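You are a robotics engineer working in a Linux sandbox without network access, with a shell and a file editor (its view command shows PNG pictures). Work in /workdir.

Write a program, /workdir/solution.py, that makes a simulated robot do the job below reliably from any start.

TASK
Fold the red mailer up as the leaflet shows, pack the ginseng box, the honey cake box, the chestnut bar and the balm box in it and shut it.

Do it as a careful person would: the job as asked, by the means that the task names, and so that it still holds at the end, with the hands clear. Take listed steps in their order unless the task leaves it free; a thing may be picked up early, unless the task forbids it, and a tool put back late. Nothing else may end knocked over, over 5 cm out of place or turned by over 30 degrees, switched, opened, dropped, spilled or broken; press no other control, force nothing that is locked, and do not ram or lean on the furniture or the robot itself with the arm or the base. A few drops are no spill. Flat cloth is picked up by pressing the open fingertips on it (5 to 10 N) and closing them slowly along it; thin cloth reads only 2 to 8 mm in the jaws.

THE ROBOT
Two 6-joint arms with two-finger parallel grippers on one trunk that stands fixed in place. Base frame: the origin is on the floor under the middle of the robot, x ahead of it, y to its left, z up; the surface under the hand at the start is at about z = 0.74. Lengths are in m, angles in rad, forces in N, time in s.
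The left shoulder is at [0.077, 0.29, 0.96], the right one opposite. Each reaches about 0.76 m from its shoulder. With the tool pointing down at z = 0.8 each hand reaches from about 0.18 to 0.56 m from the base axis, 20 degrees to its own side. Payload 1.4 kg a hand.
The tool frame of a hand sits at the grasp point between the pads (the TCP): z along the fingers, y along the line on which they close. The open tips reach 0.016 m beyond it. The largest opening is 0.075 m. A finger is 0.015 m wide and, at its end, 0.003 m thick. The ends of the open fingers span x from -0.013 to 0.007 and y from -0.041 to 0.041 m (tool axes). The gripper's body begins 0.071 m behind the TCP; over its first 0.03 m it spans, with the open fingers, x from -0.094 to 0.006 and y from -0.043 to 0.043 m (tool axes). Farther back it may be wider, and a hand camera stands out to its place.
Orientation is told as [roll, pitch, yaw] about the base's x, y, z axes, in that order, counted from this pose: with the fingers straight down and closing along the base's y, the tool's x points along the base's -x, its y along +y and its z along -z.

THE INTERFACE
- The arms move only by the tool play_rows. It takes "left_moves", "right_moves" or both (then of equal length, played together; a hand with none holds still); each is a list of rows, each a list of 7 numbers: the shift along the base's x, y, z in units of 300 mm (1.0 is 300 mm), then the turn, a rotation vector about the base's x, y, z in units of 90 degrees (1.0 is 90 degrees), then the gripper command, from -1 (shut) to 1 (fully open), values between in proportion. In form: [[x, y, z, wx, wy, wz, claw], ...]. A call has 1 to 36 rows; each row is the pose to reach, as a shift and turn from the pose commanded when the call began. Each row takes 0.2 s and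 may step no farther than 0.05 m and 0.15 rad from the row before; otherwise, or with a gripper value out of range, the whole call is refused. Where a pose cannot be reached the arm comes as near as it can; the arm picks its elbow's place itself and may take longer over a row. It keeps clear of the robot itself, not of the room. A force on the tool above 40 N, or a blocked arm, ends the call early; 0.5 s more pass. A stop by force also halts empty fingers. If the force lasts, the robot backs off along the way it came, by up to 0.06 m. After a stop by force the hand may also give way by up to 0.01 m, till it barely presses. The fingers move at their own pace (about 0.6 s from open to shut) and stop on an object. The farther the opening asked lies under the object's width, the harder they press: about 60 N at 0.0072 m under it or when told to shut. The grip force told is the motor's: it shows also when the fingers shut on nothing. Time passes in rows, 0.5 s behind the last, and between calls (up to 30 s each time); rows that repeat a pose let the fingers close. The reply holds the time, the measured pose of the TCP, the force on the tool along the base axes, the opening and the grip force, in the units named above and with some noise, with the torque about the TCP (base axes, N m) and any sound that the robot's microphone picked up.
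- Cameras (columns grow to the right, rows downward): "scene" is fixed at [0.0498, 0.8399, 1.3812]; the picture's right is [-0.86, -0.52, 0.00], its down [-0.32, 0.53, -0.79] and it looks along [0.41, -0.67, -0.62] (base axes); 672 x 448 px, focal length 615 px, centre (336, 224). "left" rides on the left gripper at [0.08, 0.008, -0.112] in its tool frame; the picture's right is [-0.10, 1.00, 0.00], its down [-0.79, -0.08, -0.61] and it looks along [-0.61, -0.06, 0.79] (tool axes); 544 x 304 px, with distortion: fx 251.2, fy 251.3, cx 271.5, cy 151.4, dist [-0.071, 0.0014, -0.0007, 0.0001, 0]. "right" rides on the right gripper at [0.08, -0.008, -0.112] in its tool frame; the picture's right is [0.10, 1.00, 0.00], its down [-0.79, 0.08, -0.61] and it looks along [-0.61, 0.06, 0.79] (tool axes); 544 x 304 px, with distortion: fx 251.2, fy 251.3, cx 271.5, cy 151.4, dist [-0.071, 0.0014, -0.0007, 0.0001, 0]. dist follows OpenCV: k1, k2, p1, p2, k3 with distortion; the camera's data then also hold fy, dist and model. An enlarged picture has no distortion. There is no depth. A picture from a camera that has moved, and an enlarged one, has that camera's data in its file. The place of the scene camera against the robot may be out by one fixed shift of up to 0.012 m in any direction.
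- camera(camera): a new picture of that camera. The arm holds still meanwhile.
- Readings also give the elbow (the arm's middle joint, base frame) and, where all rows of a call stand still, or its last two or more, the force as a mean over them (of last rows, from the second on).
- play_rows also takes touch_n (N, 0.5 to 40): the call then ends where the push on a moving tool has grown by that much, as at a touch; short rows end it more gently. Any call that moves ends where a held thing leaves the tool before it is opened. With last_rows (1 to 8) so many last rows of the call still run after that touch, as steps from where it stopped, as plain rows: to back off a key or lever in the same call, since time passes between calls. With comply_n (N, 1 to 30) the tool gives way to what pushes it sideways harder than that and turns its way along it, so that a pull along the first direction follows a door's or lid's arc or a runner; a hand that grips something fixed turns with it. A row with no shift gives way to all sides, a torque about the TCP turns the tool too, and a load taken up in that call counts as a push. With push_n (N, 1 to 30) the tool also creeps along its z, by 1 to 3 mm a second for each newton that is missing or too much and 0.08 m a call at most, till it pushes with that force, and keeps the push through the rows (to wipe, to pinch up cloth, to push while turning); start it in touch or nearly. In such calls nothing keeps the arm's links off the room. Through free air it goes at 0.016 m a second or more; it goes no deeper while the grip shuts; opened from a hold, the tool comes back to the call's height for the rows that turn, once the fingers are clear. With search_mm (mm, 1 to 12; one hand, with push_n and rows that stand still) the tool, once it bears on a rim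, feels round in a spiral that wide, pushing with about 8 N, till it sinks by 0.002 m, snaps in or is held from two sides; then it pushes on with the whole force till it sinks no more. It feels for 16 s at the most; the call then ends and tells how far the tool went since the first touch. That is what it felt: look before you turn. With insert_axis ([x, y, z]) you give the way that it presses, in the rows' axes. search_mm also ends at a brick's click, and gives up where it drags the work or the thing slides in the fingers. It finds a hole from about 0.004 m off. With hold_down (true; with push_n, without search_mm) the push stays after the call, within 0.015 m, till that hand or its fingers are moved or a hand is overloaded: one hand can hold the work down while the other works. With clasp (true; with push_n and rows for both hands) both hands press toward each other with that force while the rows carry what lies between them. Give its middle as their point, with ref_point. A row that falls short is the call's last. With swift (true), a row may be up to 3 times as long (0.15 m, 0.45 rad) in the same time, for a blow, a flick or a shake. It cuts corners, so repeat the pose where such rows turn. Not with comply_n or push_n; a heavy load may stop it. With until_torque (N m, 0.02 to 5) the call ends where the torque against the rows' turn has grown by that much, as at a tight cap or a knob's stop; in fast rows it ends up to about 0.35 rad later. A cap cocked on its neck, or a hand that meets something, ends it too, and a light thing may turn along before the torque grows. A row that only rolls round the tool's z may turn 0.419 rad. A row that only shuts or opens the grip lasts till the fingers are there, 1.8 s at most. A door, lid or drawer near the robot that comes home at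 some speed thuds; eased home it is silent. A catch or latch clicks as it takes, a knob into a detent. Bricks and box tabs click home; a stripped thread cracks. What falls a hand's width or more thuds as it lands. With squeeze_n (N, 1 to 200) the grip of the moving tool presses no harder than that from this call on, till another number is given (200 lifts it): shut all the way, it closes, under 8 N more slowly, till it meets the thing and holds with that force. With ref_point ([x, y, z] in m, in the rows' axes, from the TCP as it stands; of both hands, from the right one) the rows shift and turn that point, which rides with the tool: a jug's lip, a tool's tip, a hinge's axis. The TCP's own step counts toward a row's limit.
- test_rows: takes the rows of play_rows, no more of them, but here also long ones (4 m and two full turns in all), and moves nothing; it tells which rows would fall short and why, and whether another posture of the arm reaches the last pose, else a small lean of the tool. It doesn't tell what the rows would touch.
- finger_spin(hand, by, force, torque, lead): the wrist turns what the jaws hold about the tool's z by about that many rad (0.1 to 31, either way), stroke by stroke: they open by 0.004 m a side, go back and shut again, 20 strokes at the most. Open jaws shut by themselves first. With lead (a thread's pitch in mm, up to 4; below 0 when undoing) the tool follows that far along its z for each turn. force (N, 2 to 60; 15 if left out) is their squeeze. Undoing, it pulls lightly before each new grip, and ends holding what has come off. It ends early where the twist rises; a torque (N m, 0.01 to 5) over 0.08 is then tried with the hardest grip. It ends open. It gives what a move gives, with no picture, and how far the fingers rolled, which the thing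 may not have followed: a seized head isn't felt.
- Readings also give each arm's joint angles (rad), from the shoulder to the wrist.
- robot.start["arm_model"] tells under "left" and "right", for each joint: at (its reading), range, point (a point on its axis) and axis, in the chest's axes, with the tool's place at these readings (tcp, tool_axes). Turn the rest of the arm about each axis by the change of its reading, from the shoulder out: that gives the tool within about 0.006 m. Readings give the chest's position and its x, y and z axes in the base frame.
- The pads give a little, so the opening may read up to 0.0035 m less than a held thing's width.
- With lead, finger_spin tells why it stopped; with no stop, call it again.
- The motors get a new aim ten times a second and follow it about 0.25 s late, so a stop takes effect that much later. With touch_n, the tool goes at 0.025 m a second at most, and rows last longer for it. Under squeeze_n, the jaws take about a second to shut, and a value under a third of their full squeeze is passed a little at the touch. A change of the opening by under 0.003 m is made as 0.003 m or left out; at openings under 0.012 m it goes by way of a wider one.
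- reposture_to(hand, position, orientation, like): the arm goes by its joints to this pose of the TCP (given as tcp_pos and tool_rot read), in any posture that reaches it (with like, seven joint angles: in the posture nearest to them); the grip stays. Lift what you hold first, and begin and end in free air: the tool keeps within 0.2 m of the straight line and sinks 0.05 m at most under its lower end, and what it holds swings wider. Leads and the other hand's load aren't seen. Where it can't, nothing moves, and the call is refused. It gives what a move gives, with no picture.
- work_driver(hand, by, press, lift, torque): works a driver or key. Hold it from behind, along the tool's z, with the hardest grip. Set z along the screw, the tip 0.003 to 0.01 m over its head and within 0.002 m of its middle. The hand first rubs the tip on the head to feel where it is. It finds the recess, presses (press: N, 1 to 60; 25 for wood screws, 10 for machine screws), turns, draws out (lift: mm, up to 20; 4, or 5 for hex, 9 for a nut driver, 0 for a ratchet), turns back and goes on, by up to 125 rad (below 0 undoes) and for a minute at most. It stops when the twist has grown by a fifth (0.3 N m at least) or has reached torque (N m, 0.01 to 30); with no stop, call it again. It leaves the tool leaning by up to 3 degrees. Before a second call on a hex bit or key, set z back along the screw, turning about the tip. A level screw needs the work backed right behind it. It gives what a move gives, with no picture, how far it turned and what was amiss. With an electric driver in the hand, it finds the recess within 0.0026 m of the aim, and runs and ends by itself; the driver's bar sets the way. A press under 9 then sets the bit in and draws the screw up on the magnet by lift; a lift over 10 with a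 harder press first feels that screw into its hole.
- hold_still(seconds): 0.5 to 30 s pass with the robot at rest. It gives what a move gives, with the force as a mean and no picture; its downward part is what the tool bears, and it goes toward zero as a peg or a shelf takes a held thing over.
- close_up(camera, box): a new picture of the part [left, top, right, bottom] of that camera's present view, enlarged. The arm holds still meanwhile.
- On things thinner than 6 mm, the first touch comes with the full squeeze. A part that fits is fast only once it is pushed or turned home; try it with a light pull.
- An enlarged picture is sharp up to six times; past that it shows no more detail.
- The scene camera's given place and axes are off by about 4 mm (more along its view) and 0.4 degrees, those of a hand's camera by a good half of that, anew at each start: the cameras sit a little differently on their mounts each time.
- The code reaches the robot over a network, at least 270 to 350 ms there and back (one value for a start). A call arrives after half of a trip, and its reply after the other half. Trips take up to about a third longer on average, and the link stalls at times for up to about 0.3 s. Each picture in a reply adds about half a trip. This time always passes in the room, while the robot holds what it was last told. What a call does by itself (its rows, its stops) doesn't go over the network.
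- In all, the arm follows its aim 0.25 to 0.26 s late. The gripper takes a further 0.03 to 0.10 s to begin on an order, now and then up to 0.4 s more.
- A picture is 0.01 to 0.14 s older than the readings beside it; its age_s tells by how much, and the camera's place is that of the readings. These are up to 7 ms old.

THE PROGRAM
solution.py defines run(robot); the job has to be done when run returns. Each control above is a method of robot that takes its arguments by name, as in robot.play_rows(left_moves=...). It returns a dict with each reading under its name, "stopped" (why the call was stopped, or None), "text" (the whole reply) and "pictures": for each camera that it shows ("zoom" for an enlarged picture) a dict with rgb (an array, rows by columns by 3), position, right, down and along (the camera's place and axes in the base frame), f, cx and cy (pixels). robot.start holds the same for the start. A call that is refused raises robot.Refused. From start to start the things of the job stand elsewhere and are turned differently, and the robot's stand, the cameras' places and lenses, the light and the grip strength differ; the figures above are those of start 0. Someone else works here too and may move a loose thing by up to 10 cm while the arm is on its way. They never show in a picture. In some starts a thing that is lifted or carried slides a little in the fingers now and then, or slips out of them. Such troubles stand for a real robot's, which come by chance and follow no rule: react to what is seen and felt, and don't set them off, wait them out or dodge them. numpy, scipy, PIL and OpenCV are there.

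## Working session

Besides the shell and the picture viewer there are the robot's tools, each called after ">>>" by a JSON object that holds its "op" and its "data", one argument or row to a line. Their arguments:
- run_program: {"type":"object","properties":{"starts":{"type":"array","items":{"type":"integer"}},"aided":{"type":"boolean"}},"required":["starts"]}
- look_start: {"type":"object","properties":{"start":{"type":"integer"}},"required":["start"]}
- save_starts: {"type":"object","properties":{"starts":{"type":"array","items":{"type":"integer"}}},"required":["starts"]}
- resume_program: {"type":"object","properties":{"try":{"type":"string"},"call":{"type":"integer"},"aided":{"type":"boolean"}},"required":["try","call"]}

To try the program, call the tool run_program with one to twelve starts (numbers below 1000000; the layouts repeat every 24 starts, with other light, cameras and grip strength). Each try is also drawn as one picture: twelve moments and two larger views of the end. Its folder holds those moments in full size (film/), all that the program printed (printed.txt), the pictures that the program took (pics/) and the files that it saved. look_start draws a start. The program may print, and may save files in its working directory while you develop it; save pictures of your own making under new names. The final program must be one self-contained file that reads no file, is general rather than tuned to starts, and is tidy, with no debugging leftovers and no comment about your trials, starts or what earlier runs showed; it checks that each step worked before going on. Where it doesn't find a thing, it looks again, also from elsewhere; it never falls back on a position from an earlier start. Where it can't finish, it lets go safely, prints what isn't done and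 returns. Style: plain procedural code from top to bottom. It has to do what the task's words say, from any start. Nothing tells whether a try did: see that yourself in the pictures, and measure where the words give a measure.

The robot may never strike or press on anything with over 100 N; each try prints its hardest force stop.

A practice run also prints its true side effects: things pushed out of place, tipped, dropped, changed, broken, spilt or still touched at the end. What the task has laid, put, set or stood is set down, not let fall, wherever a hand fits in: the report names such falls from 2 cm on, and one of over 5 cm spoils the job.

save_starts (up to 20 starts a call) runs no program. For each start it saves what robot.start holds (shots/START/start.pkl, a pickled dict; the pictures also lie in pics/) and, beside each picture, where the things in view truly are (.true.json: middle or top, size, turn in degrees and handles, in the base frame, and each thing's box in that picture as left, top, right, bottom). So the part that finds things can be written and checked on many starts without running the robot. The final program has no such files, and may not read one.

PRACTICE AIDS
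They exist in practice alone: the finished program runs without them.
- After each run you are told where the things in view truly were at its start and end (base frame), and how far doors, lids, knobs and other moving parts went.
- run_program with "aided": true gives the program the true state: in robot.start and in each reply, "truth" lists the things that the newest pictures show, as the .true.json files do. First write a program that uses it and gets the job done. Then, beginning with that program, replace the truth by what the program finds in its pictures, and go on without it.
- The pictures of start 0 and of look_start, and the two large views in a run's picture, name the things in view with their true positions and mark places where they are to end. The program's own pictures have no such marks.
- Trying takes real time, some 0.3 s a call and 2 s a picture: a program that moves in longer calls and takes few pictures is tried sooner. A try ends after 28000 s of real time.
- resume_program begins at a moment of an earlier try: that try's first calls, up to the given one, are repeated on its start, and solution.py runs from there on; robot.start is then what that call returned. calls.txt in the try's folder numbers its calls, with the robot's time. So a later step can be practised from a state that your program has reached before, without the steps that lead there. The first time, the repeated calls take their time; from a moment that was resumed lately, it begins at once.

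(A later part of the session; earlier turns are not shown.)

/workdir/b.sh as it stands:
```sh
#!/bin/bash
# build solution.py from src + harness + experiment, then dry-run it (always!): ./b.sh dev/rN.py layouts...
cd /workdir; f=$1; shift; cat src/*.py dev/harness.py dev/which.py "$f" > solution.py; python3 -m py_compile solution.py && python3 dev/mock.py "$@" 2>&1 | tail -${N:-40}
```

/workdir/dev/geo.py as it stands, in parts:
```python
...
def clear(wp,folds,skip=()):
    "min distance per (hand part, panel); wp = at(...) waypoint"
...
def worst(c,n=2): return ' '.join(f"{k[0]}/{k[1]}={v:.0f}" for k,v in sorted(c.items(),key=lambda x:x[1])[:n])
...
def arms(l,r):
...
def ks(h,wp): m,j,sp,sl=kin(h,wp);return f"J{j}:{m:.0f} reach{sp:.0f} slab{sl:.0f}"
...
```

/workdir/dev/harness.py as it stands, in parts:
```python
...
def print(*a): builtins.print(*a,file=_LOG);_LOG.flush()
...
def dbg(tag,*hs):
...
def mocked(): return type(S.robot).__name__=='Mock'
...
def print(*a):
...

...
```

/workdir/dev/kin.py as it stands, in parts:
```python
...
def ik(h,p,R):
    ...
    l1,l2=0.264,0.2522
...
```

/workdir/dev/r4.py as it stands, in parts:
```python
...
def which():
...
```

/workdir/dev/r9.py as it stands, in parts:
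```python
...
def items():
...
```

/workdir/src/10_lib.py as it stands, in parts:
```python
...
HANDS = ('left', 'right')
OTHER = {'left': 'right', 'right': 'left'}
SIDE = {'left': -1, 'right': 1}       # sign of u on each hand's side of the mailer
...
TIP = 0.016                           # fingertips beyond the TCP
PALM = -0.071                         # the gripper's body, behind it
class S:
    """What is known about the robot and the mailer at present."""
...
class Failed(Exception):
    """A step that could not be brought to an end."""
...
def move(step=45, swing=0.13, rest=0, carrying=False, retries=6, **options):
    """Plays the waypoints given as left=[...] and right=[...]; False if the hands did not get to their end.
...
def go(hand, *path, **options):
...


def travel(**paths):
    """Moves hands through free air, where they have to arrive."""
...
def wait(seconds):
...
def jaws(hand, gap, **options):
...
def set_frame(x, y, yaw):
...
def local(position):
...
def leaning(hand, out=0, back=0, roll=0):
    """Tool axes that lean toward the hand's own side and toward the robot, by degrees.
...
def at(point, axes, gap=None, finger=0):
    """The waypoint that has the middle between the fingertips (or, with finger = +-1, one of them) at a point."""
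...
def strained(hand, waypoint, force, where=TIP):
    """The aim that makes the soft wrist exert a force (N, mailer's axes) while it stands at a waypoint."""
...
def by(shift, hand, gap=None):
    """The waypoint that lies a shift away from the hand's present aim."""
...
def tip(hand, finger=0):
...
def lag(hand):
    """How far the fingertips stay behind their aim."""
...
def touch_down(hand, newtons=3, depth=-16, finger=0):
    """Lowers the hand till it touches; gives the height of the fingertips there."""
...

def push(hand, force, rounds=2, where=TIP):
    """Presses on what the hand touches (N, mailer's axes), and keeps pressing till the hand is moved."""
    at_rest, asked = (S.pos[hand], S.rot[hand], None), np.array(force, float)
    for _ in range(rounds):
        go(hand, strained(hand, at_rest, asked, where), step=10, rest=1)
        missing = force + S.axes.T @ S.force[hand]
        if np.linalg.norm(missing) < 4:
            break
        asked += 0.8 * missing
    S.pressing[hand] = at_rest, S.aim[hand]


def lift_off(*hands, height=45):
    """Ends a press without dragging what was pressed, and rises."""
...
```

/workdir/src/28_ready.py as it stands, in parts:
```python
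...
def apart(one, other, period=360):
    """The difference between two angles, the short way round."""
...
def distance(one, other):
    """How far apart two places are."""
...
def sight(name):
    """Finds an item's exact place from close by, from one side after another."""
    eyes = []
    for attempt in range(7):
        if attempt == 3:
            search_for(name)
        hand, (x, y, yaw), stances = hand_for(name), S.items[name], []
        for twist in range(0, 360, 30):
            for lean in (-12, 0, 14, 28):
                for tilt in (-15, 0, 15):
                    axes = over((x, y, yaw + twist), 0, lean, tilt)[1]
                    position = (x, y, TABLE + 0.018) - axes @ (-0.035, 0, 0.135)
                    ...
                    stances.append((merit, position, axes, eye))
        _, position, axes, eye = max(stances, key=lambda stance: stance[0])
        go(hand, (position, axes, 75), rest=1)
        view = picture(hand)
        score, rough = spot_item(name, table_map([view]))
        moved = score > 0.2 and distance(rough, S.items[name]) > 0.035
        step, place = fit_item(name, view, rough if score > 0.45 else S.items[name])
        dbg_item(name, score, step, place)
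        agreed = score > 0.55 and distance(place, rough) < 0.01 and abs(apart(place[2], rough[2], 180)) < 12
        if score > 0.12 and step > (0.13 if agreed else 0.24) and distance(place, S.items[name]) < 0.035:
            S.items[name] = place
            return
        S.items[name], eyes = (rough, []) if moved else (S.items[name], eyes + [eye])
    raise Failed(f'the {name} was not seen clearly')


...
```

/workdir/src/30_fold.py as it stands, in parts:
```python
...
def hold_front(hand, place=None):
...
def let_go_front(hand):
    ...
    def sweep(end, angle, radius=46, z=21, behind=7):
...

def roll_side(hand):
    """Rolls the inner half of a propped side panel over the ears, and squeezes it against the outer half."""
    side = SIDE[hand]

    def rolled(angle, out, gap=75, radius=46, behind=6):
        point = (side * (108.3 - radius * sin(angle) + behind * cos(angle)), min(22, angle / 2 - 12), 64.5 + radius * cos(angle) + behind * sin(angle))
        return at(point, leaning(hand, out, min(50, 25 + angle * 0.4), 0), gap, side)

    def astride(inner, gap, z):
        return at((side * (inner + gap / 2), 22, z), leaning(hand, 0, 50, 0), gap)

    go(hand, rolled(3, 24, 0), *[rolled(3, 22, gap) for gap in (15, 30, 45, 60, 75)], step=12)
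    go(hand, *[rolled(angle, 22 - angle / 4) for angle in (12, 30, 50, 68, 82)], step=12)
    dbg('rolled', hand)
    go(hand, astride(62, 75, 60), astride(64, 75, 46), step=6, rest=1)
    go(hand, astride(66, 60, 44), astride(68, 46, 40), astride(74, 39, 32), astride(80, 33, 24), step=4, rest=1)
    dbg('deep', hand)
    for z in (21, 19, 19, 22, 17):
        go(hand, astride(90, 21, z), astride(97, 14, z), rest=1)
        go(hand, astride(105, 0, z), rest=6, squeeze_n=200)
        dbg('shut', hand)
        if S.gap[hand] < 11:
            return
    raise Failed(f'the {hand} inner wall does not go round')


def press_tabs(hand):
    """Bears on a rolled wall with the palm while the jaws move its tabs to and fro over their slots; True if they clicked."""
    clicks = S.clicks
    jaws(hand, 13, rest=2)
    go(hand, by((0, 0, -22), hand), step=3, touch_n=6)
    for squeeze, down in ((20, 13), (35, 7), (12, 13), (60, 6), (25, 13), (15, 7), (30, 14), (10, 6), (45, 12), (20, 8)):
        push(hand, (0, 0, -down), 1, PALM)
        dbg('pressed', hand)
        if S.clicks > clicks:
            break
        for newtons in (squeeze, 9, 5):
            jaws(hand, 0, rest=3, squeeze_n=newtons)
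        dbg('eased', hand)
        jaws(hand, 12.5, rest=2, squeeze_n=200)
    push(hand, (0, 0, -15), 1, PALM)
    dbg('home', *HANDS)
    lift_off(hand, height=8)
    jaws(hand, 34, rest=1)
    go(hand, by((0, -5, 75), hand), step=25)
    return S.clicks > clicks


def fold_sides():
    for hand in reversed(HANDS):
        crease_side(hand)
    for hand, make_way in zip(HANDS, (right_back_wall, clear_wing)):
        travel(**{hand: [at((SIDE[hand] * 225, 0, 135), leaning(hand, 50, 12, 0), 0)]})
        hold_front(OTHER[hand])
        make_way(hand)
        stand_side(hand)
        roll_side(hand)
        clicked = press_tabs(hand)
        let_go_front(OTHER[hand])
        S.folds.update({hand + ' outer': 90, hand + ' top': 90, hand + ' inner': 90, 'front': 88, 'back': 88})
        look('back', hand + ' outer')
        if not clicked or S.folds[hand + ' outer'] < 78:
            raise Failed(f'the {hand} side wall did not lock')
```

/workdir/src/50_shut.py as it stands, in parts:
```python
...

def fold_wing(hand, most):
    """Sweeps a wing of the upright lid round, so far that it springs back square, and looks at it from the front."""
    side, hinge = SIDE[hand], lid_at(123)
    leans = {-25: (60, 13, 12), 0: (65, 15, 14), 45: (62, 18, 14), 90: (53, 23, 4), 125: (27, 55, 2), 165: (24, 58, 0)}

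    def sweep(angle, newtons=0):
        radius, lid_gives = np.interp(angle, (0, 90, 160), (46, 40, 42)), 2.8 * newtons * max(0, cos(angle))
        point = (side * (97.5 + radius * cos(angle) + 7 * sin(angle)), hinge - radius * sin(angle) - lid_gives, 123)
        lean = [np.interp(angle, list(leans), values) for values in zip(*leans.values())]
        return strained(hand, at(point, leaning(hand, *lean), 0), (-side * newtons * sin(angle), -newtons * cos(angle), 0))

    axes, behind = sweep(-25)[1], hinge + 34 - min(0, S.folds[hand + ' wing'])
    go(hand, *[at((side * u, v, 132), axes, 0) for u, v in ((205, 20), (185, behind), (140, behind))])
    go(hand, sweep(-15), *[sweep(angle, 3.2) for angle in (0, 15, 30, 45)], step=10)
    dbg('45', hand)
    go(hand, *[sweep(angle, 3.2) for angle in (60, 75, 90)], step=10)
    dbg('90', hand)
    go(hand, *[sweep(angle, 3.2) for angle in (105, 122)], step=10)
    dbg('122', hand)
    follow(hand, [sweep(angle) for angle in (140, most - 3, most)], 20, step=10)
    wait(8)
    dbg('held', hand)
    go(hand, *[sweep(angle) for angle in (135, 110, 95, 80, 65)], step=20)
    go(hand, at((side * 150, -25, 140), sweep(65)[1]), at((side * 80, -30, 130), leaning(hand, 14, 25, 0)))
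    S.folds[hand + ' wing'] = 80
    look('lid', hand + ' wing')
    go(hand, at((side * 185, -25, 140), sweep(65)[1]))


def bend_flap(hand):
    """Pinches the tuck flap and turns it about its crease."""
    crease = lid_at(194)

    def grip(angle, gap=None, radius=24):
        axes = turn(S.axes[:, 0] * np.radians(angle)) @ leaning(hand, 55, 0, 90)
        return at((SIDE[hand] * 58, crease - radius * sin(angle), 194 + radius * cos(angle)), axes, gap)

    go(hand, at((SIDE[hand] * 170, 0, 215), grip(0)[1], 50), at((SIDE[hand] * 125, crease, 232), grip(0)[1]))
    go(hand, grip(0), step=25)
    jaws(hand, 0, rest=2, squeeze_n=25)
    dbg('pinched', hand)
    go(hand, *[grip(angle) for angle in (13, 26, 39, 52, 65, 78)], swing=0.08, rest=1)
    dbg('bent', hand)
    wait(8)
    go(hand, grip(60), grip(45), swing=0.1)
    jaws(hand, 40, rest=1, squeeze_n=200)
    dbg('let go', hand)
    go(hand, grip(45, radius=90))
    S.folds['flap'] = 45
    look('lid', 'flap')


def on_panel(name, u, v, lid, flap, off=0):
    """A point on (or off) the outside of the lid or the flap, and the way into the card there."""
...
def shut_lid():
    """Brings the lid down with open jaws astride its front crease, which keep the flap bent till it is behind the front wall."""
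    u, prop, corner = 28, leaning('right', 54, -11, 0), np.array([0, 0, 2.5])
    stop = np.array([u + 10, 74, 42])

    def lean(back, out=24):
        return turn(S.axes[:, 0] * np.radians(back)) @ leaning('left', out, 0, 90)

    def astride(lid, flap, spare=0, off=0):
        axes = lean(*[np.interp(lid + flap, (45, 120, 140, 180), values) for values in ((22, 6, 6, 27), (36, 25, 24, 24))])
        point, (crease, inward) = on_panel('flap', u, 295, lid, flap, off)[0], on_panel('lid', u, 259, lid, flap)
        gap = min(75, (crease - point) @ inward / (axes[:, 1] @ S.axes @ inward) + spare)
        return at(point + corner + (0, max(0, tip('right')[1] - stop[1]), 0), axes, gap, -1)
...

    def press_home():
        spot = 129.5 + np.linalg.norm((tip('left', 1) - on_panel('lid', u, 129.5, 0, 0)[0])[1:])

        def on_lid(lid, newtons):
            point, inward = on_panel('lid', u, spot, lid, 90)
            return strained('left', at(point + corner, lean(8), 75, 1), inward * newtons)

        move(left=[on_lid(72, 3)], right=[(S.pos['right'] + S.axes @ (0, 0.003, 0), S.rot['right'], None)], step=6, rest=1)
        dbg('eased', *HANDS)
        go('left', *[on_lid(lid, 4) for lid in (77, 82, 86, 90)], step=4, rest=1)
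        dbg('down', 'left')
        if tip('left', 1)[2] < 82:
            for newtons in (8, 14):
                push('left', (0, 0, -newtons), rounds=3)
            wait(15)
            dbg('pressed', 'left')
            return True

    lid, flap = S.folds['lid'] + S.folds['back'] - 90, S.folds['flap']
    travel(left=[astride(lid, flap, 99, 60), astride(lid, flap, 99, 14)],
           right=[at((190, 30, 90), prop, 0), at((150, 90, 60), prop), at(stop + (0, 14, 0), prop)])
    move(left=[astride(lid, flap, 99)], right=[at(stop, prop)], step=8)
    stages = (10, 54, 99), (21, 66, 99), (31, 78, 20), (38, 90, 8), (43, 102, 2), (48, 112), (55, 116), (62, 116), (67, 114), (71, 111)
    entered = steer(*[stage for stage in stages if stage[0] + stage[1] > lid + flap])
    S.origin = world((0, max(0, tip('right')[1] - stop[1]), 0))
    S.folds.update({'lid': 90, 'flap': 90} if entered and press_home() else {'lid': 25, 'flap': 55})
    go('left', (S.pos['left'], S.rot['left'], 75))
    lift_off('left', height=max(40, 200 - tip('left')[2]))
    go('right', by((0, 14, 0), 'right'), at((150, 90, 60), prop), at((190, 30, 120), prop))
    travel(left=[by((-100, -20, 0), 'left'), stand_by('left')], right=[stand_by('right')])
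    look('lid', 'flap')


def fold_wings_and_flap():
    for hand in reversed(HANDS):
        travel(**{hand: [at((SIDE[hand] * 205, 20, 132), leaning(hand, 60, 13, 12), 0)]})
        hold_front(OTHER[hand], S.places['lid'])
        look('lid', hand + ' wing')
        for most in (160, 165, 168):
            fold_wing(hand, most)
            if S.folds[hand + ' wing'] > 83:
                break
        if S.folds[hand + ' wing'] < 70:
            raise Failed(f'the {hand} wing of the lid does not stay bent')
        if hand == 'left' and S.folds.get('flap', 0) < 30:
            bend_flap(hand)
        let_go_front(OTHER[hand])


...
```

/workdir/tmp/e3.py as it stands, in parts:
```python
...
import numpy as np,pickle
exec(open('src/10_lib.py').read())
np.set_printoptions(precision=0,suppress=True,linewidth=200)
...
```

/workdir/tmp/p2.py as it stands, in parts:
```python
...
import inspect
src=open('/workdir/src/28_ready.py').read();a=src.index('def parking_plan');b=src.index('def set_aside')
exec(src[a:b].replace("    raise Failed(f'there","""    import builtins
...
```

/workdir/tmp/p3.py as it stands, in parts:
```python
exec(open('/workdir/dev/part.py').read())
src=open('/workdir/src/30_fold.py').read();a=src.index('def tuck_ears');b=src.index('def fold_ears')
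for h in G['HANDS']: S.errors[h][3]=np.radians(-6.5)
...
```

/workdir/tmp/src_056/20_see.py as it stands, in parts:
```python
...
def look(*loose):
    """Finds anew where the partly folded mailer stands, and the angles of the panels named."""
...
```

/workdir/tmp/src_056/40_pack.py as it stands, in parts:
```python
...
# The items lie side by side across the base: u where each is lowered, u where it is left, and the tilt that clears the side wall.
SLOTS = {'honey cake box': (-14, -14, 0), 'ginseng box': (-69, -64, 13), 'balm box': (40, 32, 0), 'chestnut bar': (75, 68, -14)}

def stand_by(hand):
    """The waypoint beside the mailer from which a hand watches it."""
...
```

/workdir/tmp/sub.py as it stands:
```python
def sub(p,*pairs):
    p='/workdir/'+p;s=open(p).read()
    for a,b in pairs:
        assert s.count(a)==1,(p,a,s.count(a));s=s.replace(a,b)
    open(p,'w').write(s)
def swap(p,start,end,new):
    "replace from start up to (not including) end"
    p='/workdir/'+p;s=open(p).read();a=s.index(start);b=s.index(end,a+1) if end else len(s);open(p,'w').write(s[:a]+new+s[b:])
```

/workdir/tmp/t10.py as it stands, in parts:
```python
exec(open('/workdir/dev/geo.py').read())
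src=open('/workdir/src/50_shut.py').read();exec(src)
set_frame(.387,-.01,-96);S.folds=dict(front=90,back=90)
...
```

```bash
cd /workdir; cp -r src tmp/src_058; cat > tmp/e59.py <<'EOF'
exec(open('/workdir/tmp/sub.py').read())
# wings
swap('src/50_shut.py','def fold_wing(hand, most):','    side, hinge',
'''def fold_wing(hand, most):
    """Sweeps a wing of the upright lid round, so far that it springs back square; False if the fingertip stuck at its crease."""
''')
swap('src/50_shut.py',"    dbg('held', hand)\n",'def bend_flap',
'''    dbg('held', hand)
    bent = abs(lag(hand)[0]) < 18
    go(hand, *[sweep(angle) for angle in (135, 110, 95, 80, 65, 50)], step=20)
    go(hand, *[at((side * u, -25, 140), sweep(65)[1]) for u in (150, 185)])
    S.folds[hand + ' wing'] = 90 if bent else 68
    look('lid')
    return bent


''')
swap('src/50_shut.py',"    def press_home():","    lid, flap = S.folds['lid']",
'''    def press_home():
        """Presses the lid down with the upper finger; gives the height that the fingertips come to."""
        spot = 129.5 + np.linalg.norm((tip('left', 1) - on_panel('lid', u, 129.5, 0, 0)[0])[1:])

        def on_lid(lid, newtons, back=8, gap=75, holding=0):
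            point, inward = on_panel('lid', u, spot, lid, 90)
            return strained('left', at(point + corner + (0, holding, 0), lean(back), gap, 1), inward * newtons)

        go('left', on_lid(77, 3, 12, S.gap['left'] + 3, max(0, lag('left')[1] / 2)), step=4, rest=1)
        dbg('deeper', *HANDS)
        move(left=[on_lid(80, 3)], right=[(S.pos['right'] + S.axes @ (0, 0.003, 0), S.rot['right'], None)], step=6, rest=1)
        dbg('eased', *HANDS)
        go('left', *[on_lid(lid, 4) for lid in (83, 86, 90)], step=4, rest=1)
        dbg('down', 'left')
        if tip('left', 1)[2] < 82:
            for newtons in (8, 14):
                push('left', (0, 0, -newtons), rounds=3)
            wait(15)
            dbg('pressed', 'left')
        return tip('left')[2]

''')
swap('src/50_shut.py',"    S.folds.update({'lid': 90, 'flap': 90} if entered",None,
'''    level = press_home() if entered else np.inf
    S.folds.update({'lid': 90, 'flap': 90} if level < 78 else {'lid': 25, 'flap': 55})
    go('left', (S.pos['left'], S.rot['left'], 75))
    lift_off('left', height=max(40, 200 - tip('left')[2]))
    go('right', by((0, 14, 0), 'right'), at((150, 90, 60), prop), at((190, 30, 120), prop))
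    travel(left=[by((-100, -20, 0), 'left'), stand_by('left')], right=[stand_by('right')])
    look('lid', 'flap')
    return level


def open_lid():
    """Holds the mailer down by a side wall and turns the half shut lid back by its flap, so that it springs upright."""
    holding, lifting, lid = leaning('right', 35, 0, 0), leaning('left', 55, 0, 0), S.folds['lid']

    def under(angle, u=-75):
        return at(on_panel('flap', u, 284, angle, S.folds['flap'], -8)[0], lifting, 0)

    travel(left=[under(lid + 9, -160)], right=[at((150, -52, 95), holding, 0), at((102, -52, 80), holding)])
    touch_down('right', depth=50)
    push('right', (0, 0, -10))
    go('left', under(lid + 9), step=25)
    dbg('under', *HANDS)
    go('left', *[under(angle) for angle in np.linspace(lid, -12, 8)], step=20)
    wait(5)
    dbg('open', *HANDS)
    go('left', under(10), under(32), under(32, -160), step=25)
    go('right', (S.pos['right'], S.rot['right'], None), at((125, -52, 90), holding), at((190, -40, 130), holding))
    S.folds['lid'] = 10
    look('lid', 'flap')


def fold_wings(most=153):
    for hand in reversed(HANDS):
        travel(**{hand: [at((SIDE[hand] * 205, 20, 132), leaning(hand, 60, 13, 12), 0)]})
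        hold_front(OTHER[hand], S.places['lid'])
        look('lid', hand + ' wing')
        if not any(fold_wing(hand, most) for _ in range(4)):
            raise Failed(f'the {hand} wing of the lid could not be bent')
        if hand == 'left' and S.folds.get('flap', 0) < 30:
            bend_flap(hand)
        let_go_front(OTHER[hand])


def shut():
    for most in (157, 160, 163, 163):
        travel(right=[at((210, -20, 150), leaning('right', 30, 0, 0), 0)])
        look('lid', 'flap')
        level = shut_lid()
        if S.folds['lid'] > 72:
            if level > 66:
                raise Failed('the lid does not go right down')
            return
        if S.folds['lid'] > 28:
            open_lid()
        if level > 78:
            fold_wings(most)
    raise Failed('the lid does not stay shut')
''')
sub('src/50_shut.py',('which keep the flap bent till it is behind the front wall."""','which keep the flap bent till it is behind the front wall.\n\n    Gives the height to which the fingertips got on the lid.\n    """'))
sub('src/90_run.py',('fold_wings_and_flap','fold_wings'))
sub('src/40_pack.py',('(75, 68, -14)','(75, 67, -14)'))
# tabs
swap('src/30_fold.py','def press_tabs(hand):','        dbg(\'pressed\', hand)\n        if S.clicks',
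'''def press_tabs(hand, clicks):
    """Bears on a rolled wall with the palm while the jaws move its tabs to and fro over their slots, till more clicks are heard."""
    jaws(hand, 13, rest=2)
    go(hand, by((0, 0, -22), hand), step=3, touch_n=6)
    touching = S.pos[hand], S.rot[hand], None
    for squeeze, down in ((20, 13), (35, 7), (12, 13), (60, 6), (25, 13), (15, 7), (30, 14), (10, 6), (45, 12), (20, 8)):
        go(hand, strained(hand, touching, (0, 0, -down), PALM), step=10, rest=1)
''')
sub('src/30_fold.py',("    push(hand, (0, 0, -15), 1, PALM)\n","    go(hand, strained(hand, touching, (0, 0, -19), PALM), step=10, rest=1)\n"),
 ("        roll_side(hand)\n        clicked = press_tabs(hand)\n","        clicks = S.clicks\n        roll_side(hand)\n        press_tabs(hand, clicks)\n"),
 ("    go(hand, by((0, -5, 75), hand), step=25)\n    return S.clicks > clicks\n","    go(hand, by((0, -5, 75), hand), step=25)\n"),
 ("if not clicked or S.folds","if S.clicks == clicks or S.folds"))
sub('src/10_lib.py',("def push(hand, force, rounds=2, where=TIP):","def push(hand, force, rounds=2):"),("strained(hand, at_rest, asked, where)","strained(hand, at_rest, asked)"))
# sighting
sub('src/28_ready.py',("    eyes = []\n","    eyes, fits = [], []\n"),
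 ("        agreed = score > 0.55 and distance(place, rough) < 0.01 and abs(apart(place[2], rough[2], 180)) < 12\n",
  "        agreed = ((score > 0.55 and distance(place, rough) < 0.01 and abs(apart(place[2], rough[2], 180)) < 12)\n                  or any(distance(place, other) < 0.004 and abs(apart(place[2], other[2], 180)) < 3 for other in fits))\n"),
 ("        S.items[name], eyes = (rough, [])","        if score > 0.12 and step > 0.12:\n            fits.append(place)\n        S.items[name], eyes = (rough, [])"))
EOF
python3 tmp/e59.py; tmp/g.sh 058 '1 3 5 14 17' '^(pressed #[23][0-9][0-9] [lr]\[ ?-?(9|10|11)[0-9]|home|shut|eased #[23])' 'l.w|r.w' 170 | head -70
```

```text
1 shut #274 l[-103 32 31] lag[-2 -10 -10] F[-1.1 -1.4 7 ] o8.5 liw=110 llw=1 low=90 row=35 |M[2 1 1] 0
1 pressed #278 l[-104 25 21] lag[-8 -12 -14] F[-3.4 -6.7 22.4] o12.8 liw=108 llw=1 low=90 row=35 |M[2 1 1] 0
1 eased #281 l[-104 26 21] lag[-8 -12 -14] F[-5.8 -5.4 23.2] o9.7 liw=110 llw=1 low=90 row=35 |M[2 1 1] 0
1 pressed #283 l[-102 26 22] lag[-4 -7 -10] F[-2.5 -3.8 13.5] o12.9 liw=109 llw=1 low=90 row=35 |M[2 1 1] 0
1 eased #286 l[-103 26 22] lag[-4 -7 -10] F[-2.2 -2.8 12.7] o8.6 liw=110 llw=1 low=90 row=35 |M[2 1 1] 0
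1 pressed #288 l[-103 27 21] lag[-7 -12 -15] F[-3.3 -7.2 24.3] o13.0 liw=109 llw=1 low=90 row=35 |M[2 1 1] 0
1 eased #291 l[-104 27 20] lag[-6 -13 -15] F[-1.9 -3.3 18.3] o9.5 liw=100 llw=1 low=90 row=35 |M[3 1 1] 0
1 pressed #293 l[-102 28 21] lag[-4 -6 -8] F[-2.6 -3.2 12.7] o12.7 liw=94 llw=1 low=90 row=35 |M[3 1 1] 0
1 home #294 l[-103 28 19] lag[-8 -14 -16] F[-2.3 -7 25.2] o12.7 r[65 -67 39] lag[7 -5 -6] F[0.3 -1.3 18.6] o2.6 liw=89 llw=1 low=90 row=35 |M[3 1 1] 0
1 shut #320 r[102 33 32] lag[3 -11 -11] F[1.8 -3.1 8.1] o8.7 liw=89 low=90 riw=107 rlw=-1 row=90 |M[-3 3 1] 2
1 pressed #324 r[104 21 18] lag[8 -13 -14] F[0.5 -3.4 18 ] o12.8 liw=89 low=90 riw=89 rlw=-1 row=90 |M[-3 3 1] 2
1 home #325 l[-62 -67 40] lag[-8 -6 -6] F[-2.5 -0.9 16.5] o2.6 r[104 21 16] lag[8 -17 -19] F[2 -8.8 28.9] o13.0 liw=89 low=90 riw=89 rlw=-1 row=90 |M[-3 3 1] 2
3 shut #278 l[-104 31 30] lag[-1 -9 -9] F[-0.7 -2.8 8.4] o8.5 liw=110 llw=2 low=90 row=36 |M[3 -2 1] -1
3 pressed #282 l[-105 21 18] lag[-8 -11 -13] F[-2.8 -4.2 18.2] o12.7 liw=109 low=90 row=36 |M[3 -2 1] -1
3 eased #285 l[-104 22 18] lag[-9 -12 -13] F[-4.3 -4.3 17.9] o9.7 liw=110 low=90 row=36 |M[3 -2 1] -1
3 pressed #287 l[-103 22 19] lag[-5 -7 -9] F[-2.2 -3.2 12.1] o12.9 liw=109 low=90 row=36 |M[3 -2 1] -1
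3 eased #290 l[-104 22 19] lag[-3 -7 -9] F[-1.9 -3.3 11.6] o8.7 liw=104 low=90 row=36 |M[2 -2 1] -1
3 pressed #292 l[-103 21 16] lag[-8 -13 -13] F[-0.4 -2.4 15.2] o12.7 liw=90 low=90 row=36 |M[2 -2 1] -1
3 home #293 l[-104 21 14] lag[-8 -15 -16] F[-2.9 -8.1 28.3] o13.0 r[67 -71 39] lag[7 -5 -6] F[1.2 -0.3 17.4] o2.5 liw=89 low=90 row=36 |M[2 -2 1] -1
3 shut #320 r[104 32 31] lag[1 -10 -10] F[1.2 -3.4 5.7] o8.9 liw=89 low=90 riw=103 row=90 |M[-2 -1 1] 0
3 pressed #324 r[104 23 18] lag[8 -14 -15] F[1.3 -1.9 15.8] o12.7 liw=89 low=90 riw=90 row=90 |M[-2 -2 1] 0
3 home #325 l[-64 -70 40] lag[-11 -10 -5] F[1.2 0.9 10.2] o2.5 r[104 23 17] lag[8 -17 -19] F[2.7 -8.7 29.4] o13.0 liw=89 low=90 riw=89 row=90 |M[-2 -2 1] 0
5 shut #296 l[-104 32 31] lag[-1 -10 -10] F[-1.3 -2.4 9 ] o8.6 liw=108 llw=1 low=90 row=36 |M[2 2 1] 1
5 pressed #300 l[-104 22 18] lag[-8 -12 -13] F[-1.1 -3.7 15.3] o12.6 liw=90 low=90 row=36 |M[2 3 1] 1
5 home #301 l[-104 22 16] lag[-9 -15 -17] F[-1.3 -9.3 27.6] o12.6 r[62 -66 42] lag[6 -9 -5] F[0.5 0.9 14.2] o2.5 liw=90 low=90 row=36 |M[2 3 1] 1
5 shut #327 r[100 33 32] lag[5 -11 -11] F[4.8 -6.8 9.3] o14.2 liw=90 low=90 riw=97 row=90 |M[-2 2 1] 2
5 shut #329 r[103 30 27] lag[2 -8 -8] F[0 0.3 5.4] o8.7 liw=90 low=90 riw=104 row=90 |M[-1 2 1] 2
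5 pressed #333 r[104 21 17] lag[8 -13 -14] F[0.2 -0 13.8] o12.6 liw=90 low=90 riw=91 row=90 |M[-1 2 1] 2
5 home #334 l[-64 -68 40] lag[-8 -7 -6] F[-0.8 -0.2 14 ] o2.6 r[105 22 16] lag[8 -17 -18] F[2.8 -7 27.9] o12.9 liw=90 low=90 riw=89 row=90 |M[-1 2 1] 2
14 shut #269 l[-101 32 32] lag[-4 -10 -11] F[-5.4 -5.3 10.1] o13.2 liw=102 llw=1 low=90 row=36 |M[2 2 1] -1
14 shut #271 l[-104 25 24] lag[-1 -3 -5] F[0 1.1 4.9] o8.5 liw=98 llw=1 low=90 row=36 |M[2 3 2] -1
14 pressed #275 l[-104 26 22] lag[-8 -12 -14] F[-0 -2.6 15.8] o12.6 liw=90 llw=1 low=90 row=36 |M[2 3 1] -1
14 eased #278 l[-105 26 21] lag[-7 -12 -14] F[-1 -2.1 17.7] o9.0 liw=89 llw=1 low=90 row=36 |M[2 3 2] -1
14 pressed #280 l[-104 27 22] lag[-4 -8 -10] F[-1.9 -6.8 16.6] o13.0 liw=88 llw=1 low=90 row=36 |M[2 3 1] -1
14 eased #283 l[-105 27 21] lag[-3 -8 -9] F[-1.6 -3.1 15.4] o8.8 liw=89 llw=1 low=90 row=36 |M[2 3 1] -1
14 pressed #286 l[-104 30 25] lag[-9 -15 -18] F[-2.9 -9.1 25.4] o13.2 liw=88 llw=1 low=90 row=36 |M[2 3 1] -1
14 eased #289 l[-105 30 25] lag[-8 -15 -18] F[-4.5 -7.8 25.7] o9.7 liw=88 llw=1 low=90 row=36 |M[2 3 1] -1
14 pressed #291 l[-103 35 31] lag[-3 -10 -14] F[-1.7 -10.5 20 ] o12.7 liw=86 llw=1 low=90 row=36 |M[2 4 1] -1
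14 eased #294 l[-104 35 31] lag[-2 -10 -15] F[-0.9 -7.3 16.1] o9.7 liw=87 llw=1 low=90 row=36 |M[2 4 1] -1
14 pressed #296 l[-104 39 36] lag[-8 -16 -25] F[-2.7 -13.4 29.3] o12.9 liw=86 llw=1 low=90 row=36 |M[2 5 1] -1
14 eased #299 l[-104 40 36] lag[-8 -17 -25] F[-3.7 -10.1 22.9] o9.2 liw=86 llw=1 low=90 row=36 |M[2 5 1] -1
14 pressed #302 l[-103 42 43] lag[-0 0 -0] F[-1.6 -1.7 5 ] o12.3 liw=85 llw=1 low=90 row=36 |M[3 5 2] -1
14 eased #305 l[-104 43 43] lag[1 -0 -0] F[-2 -4 7.9] o9.7 liw=86 llw=1 low=90 row=36 |M[3 5 2] -2
14 pressed #308 l[-101 42 43] lag[-0 0 -0] F[-0.8 -2.9 10.7] o12.7 liw=86 llw=1 low=90 row=36 |M[3 5 2] -2
14 eased #311 l[-102 42 43] lag[1 -0 -0] F[-2.8 -3.9 14.6] o9.5 liw=86 llw=1 low=90 row=36 |M[4 5 2] -2
14 pressed #313 l[-102 43 42] lag[-4 -5 -9] F[-2.5 -3.6 19.8] o12.6 liw=86 llw=1 low=90 row=36 |M[4 5 1] -2
14 eased #316 l[-102 42 42] lag[-4 -5 -9] F[-4.1 -5 27.6] o10.4 liw=86 llw=1 low=90 row=36 |M[4 5 2] -2
14 pressed #320 l[-101 43 46] lag[0 -0 -0] F[-0 -2.2 3.3] o13.4 liw=86 llw=1 low=90 row=36 |M[4 6 2] -2 tilt1
14 eased #323 l[-101 42 46] lag[1 0 -0] F[-3.1 -3.5 13.8] o9.9 liw=86 llw=1 low=90 row=36 |M[5 5 3] -2 tilt1
14 pressed #325 l[-100 42 44] lag[-7 -7 -12] F[-4.2 -5.9 29.8] o13.2 liw=86 llw=1 low=90 row=36 |M[4 6 2] -2 tilt1
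14 eased #328 l[-101 42 43] lag[-6 -7 -12] F[-2.6 -5.2 27.1] o9.7 liw=87 llw=1 low=90 row=36 |M[5 5 2] -2 tilt1
14 home #331 l[-99 42 45] lag[-0 -0 0] F[-3.8 -3.3 15.8] o12.9 r[65 -65 38] lag[7 -6 -5] F[1 -1.6 25 ] o2.5 liw=87 llw=1 low=90 row=36 |M[5 5 2] -2 tilt1
17 shut #282 l[-105 30 28] lag[-0 -8 -7] F[-1.9 -2.3 5.6] o8.6 liw=109 llw=2 low=90 row=35 |M[2 -3 1] 0
17 pressed #286 l[-104 21 19] lag[-9 -10 -12] F[-0.6 -2.5 13.6] o12.6 liw=92 low=90 row=35 |M[2 -3 1] 0
17 home #287 l[-104 21 18] lag[-9 -15 -17] F[-2.5 -7.8 28.5] o12.7 r[66 -69 41] lag[10 -8 -5] F[-1.5 -0.3 13.6] o2.6 liw=89 low=90 row=35 |M[2 -2 1] 0
17 shut #313 r[102 31 32] lag[3 -9 -11] F[2.2 -2.1 5.9] o8.7 liw=90 low=90 riw=108 row=90 |M[-2 -0 1] 1
17 pressed #317 r[104 22 18] lag[8 -14 -15] F[1 -3.9 16.7] o12.7 liw=90 low=90 riw=90 row=90 |M[-2 -0 1] 1
17 home #318 l[-61 -69 40] lag[-8 -6 -6] F[-0.9 -0.4 17 ] o2.6 r[104 22 16] lag[8 -17 -18] F[2.2 -10.7 29 ] o12.9 liw=90 low=90 riw=90 row=90 |M[-2 -0 1] 1
```

```bash
cd /workdir; sed -i 's/strained(hand, touching, (0, 0, -19), PALM)/strained(hand, touching, (0, 0, -16), PALM)/' src/30_fold.py
cat > dev/force.py <<'EOF'
# force the flap to stay outside at the first closing, in some layouts
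_on_panel=on_panel;_shut_lid=shut_lid;S.forced=0
def on_panel(name,u,v,lid,flap,off=0): return _on_panel(name,u,v,lid,min(flap,72) if S.forced==1 else flap,off)
def shut_lid():
    S.forced+=1 if mocked() or which() in FORCE or S.forced else 0
    level=_shut_lid()
    if mocked():
        level=57
        if S.forced==1: S.folds.update(lid=55,flap=52)
        else: S.folds.update(lid=90,flap=90);S.forced=0
    return level
FORCE=()
_survey2=survey
def survey():
    global FORCE
    _survey2()
    if not mocked(): S.layout=which()
def shut_lid_forced(): pass
EOF
python3 - <<'EOF'
s=open('/workdir/dev/force.py').read()
s=s.replace("which() in FORCE","S.layout in FORCE").replace("FORCE=()","FORCE=(9,19)").replace("    global FORCE\n","").replace("def shut_lid_forced(): pass\n","")
open('/workdir/dev/force.py','w').write(s)
EOF
(./b.sh dev/force.py 9 19 > tmp/m1.txt; cat tmp/m1.txt)
```

```text
layout 9
  time 962 cpu 39 [ 415.  -25. -102.] [ 378.  -20. -100.]
layout 19
  time 953 cpu 28 [ 415.  -20. -102.] [ 378.  -20. -100.]
```

```bash
cd /workdir; cat > tmp/ol.py <<'EOF'
exec(open('/workdir/dev/geo.py').read())
def dbg(*a): pass
exec(open('/workdir/src/50_shut.py').read())
set_frame(0.375,0.01,-94)
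F={'front':88,'back':90}
for h in HANDS: F.update({h+' outer':90,h+' top':90,h+' inner':90,h+' front ear':90,h+' back ear':90,h+' wing':90})
S.folds=dict(F,lid=55,flap=52)
holding, lifting = leaning('right', 35, 0, 0), leaning('left', 55, 0, 0)
def under(angle,u=-75): return at(on_panel('flap', u, 284, angle, S.folds['flap'], -8)[0], lifting, 0)
for z,u in((95,150),(80,102),(68,102)):
    wp=at((u,-52,z),holding,0)
    print('hold',z,[worst(clear(wp,dict(F,lid=l,flap=52)),3) for l in(55,40,20)],ks('right',wp))
hold=wp
for u in(-160,-130,-100,-75): wp=under(64,u);print('in',u,local(wp[0]+TIP*wp[1][:,2]),worst(clear(wp,S.folds),4),ks('left',wp),round(arms(wp,hold)))
for a in(55,45,35,20,5,-12):
    wp=under(a);ls=[l for l in range(70,-40,-1) if min(clear(wp,dict(F,lid=l,flap=52)).values())>0 and l<a+3]
    print(a,local(wp[0]+TIP*wp[1][:,2]),'lid',ls[0],worst(clear(wp,dict(F,lid=ls[0],flap=52)),4),ks('left',wp),round(arms(wp,hold)))
for a,u in((32,-75),(32,-160)):
    wp=under(a,u);print('out',[worst(clear(wp,dict(F,lid=l,flap=52)),2) for l in(5,12,20)])
EOF
python3 tmp/ol.py
```

```text
hold 95 ['f+/right wing=49 f+/right top=49 f+/right outer=49', 'f+/right top=49 f+/right outer=49 f+/right wing=50', 'f+/right top=49 f+/right outer=49 f-/right outer=50'] J3:47 reach237 slab78
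hold 80 ['f+/right wing=1 f-/right wing=3 s+/right wing=12', 'f+/right wing=8 s+/right wing=12 f-/right top=12', 'f-/right top=12 f-/right inner=13 f-/right outer=13'] J3:47 reach234 slab70
hold 68 ['f-/right top=0 f-/right inner=2 f+/right top=2', 'f-/right top=0 f-/right inner=2 f+/right top=2', 'f-/right top=0 f-/right inner=2 f+/right top=2'] J3:47 reach237 slab63
in -160 [-160.  -71.  104.] f-/left wing=63 f+/left top=64 f+/left outer=64 f-/left top=64 J5:34 reach206 slab76 256
in -130 [-130.  -71.  104.] f-/left wing=36 f+/left wing=37 f-/flap=39 f+/flap=42 J5:33 reach218 slab74 226
in -100 [-100.  -71.  104.] f-/left wing=15 f+/left wing=16 f-/flap=17 s-/left wing=18 J5:33 reach228 slab72 197
in -75 [-75. -71. 104.] s-/left wing=-1 s+/left wing=1 s-/lid=2 s-/flap=2 J5:34 reach233 slab71 172
55 [-75. -63. 125.] lid 47 s-/lid=1 s-/flap=1 s-/left wing=2 s+/left wing=2 J5:34 reach220 slab89 176
45 [-75. -51. 147.] lid 38 s-/flap=0 s+/lid=2 s-/lid=2 s+/flap=5 J5:34 reach201 slab112 183
35 [-75. -35. 165.] lid 25 s-/flap=1 s+/flap=5 f-/flap=8 s+/lid=10 J5:34 reach179 slab137 191
20 [-75.  -5. 188.] lid 7 s-/flap=2 s+/flap=6 f-/flap=10 f+/flap=13 J5:34 reach143 slab174 202
5 [-75.  29. 202.] lid -9 s-/flap=1 s+/flap=5 f-/flap=11 f+/flap=13 J5:33 reach105 slab209 205
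-12 [-75.  71. 206.] lid -23 s+/flap=1 s-/flap=1 f-/flap=4 f+/flap=6 J4:28 reach64 slab245 211
out ['s-/flap=13 s+/left wing=15', 's-/flap=7 s+/left wing=16', 's-/flap=2 s+/flap=7']
out ['f-/left wing=65 f+/left wing=67', 'f-/left wing=64 f+/left wing=65', 'f-/left wing=64 f+/left wing=65']
```

```bash
cd /workdir; python3 - <<'EOF'
exec(open('/workdir/tmp/sub.py').read())
sub('src/50_shut.py',("on_panel('flap', u, 284, angle","on_panel('flap', u, 293, angle"),("at((150, -52, 95), holding, 0), at((102, -52, 80), holding)","at((150, -58, 95), holding, 0), at((103, -58, 75), holding)"),("at((125, -52, 90), holding)","at((125, -58, 90), holding)"),
 ("under(lid + 9, -160)","under(lid + 8, -160)"),("go('left', under(lid + 9), step=25)","go('left', under(lid + 8), step=25)"),("under(32), under(32, -160)","under(30), under(30, -160)"))
sub('tmp/ol.py',("u, 284, angle","u, 293, angle"),("(80,102),(68,102)","(75,103),(68,103)"),("(u,-52,z)","(u,-58,z)"),("under(64,u)","under(63,u)"))
EOF
python3 tmp/ol.py; ./b.sh dev/force.py 0 4 7 8 2>&1 | tail -30
```

```text
hold 95 ['f+/right wing=49 f+/right top=49 f+/right outer=49', 'f+/right top=49 f+/right outer=49 f-/right outer=50', 'f+/right top=49 f+/right outer=49 f-/right outer=50'] J3:45 reach243 slab74
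hold 75 ['f+/right wing=3 f-/right wing=6 f-/right top=7', 'f-/right top=7 f-/right outer=8 f-/right inner=8', 'f-/right top=7 f-/right outer=8 f-/right inner=8'] J3:46 reach241 slab62
hold 68 ['f-/right top=0 f-/right outer=2 f+/right top=2', 'f-/right top=0 f-/right outer=2 f+/right top=2', 'f-/right top=0 f-/right outer=2 f+/right top=2'] J3:45 reach243 slab58
in -160 [-160.  -78.  103.] f+/left outer=63 f-/left outer=63 f+/left top=63 f-/left top=63 J5:34 reach213 slab69 257
in -130 [-130.  -78.  103.] f-/flap=40 f-/left wing=41 f+/left wing=42 f+/left outer=42 J5:33 reach225 slab67 227
in -100 [-100.  -78.  103.] f-/flap=18 f-/left wing=20 s-/left wing=20 f+/left wing=21 J5:33 reach235 slab65 198
in -75 [-75. -78. 103.] s-/lid=2 s-/flap=2 s-/left wing=3 s+/left wing=4 J5:34 reach241 slab64 173
55 [-75. -72. 123.] lid 48 s-/flap=1 s-/lid=2 f-/flap=5 s+/flap=6 J5:34 reach230 slab81 177
45 [-75. -60. 145.] lid 38 s-/flap=1 s+/flap=6 f-/flap=6 s+/lid=8 J5:34 reach211 slab105 183
35 [-75. -44. 166.] lid 26 s-/flap=1 s+/flap=5 f-/flap=7 f+/flap=11 J5:34 reach188 slab131 192
20 [-75. -14. 191.] lid 8 s-/flap=2 s+/flap=6 f-/flap=10 f+/flap=13 J5:34 reach150 slab169 204
5 [-75.  22. 207.] lid -8 s-/flap=2 s+/flap=5 f-/flap=10 f+/flap=13 J5:33 reach110 slab206 207
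-12 [-75.  65. 213.] lid -21 f-/flap=1 s-/flap=3 f+/flap=3 s+/flap=4 J4:27 reach67 slab244 213
out ['s-/flap=15 s+/left wing=20', 's-/flap=8 s+/flap=18', 's-/flap=2 s+/flap=7']
out ['f-/left wing=70 f+/left wing=71', 'f-/left wing=67 f+/left wing=67', 'f-/left wing=67 f+/left wing=67']
layout 0
  10: slab=6(l2)
  120: room=4(lhand)
  time 1006 cpu 59 [ 400.  -60. -102.] [ 378.  -20. -100.]
layout 4
  time 945 cpu 31 [ 435.  -20. -102.] [ 378.  -20. -100.]
layout 7
  time 964 cpu 24 [ 420.  -20. -102.] [ 378.  -20. -100.]
layout 8
  10: slab=6(l2)
  time 941 cpu 17 [ 400.  -20. -102.] [ 378.  -20. -100.]
```

```bash
cd /workdir
grep -c "def open_lid" solution.py; grep -n "FORCE" solution.py
```

```text
1
1899:    S.forced+=1 if mocked() or S.layout in FORCE or S.forced else 0
1906:FORCE=(9,19)
```

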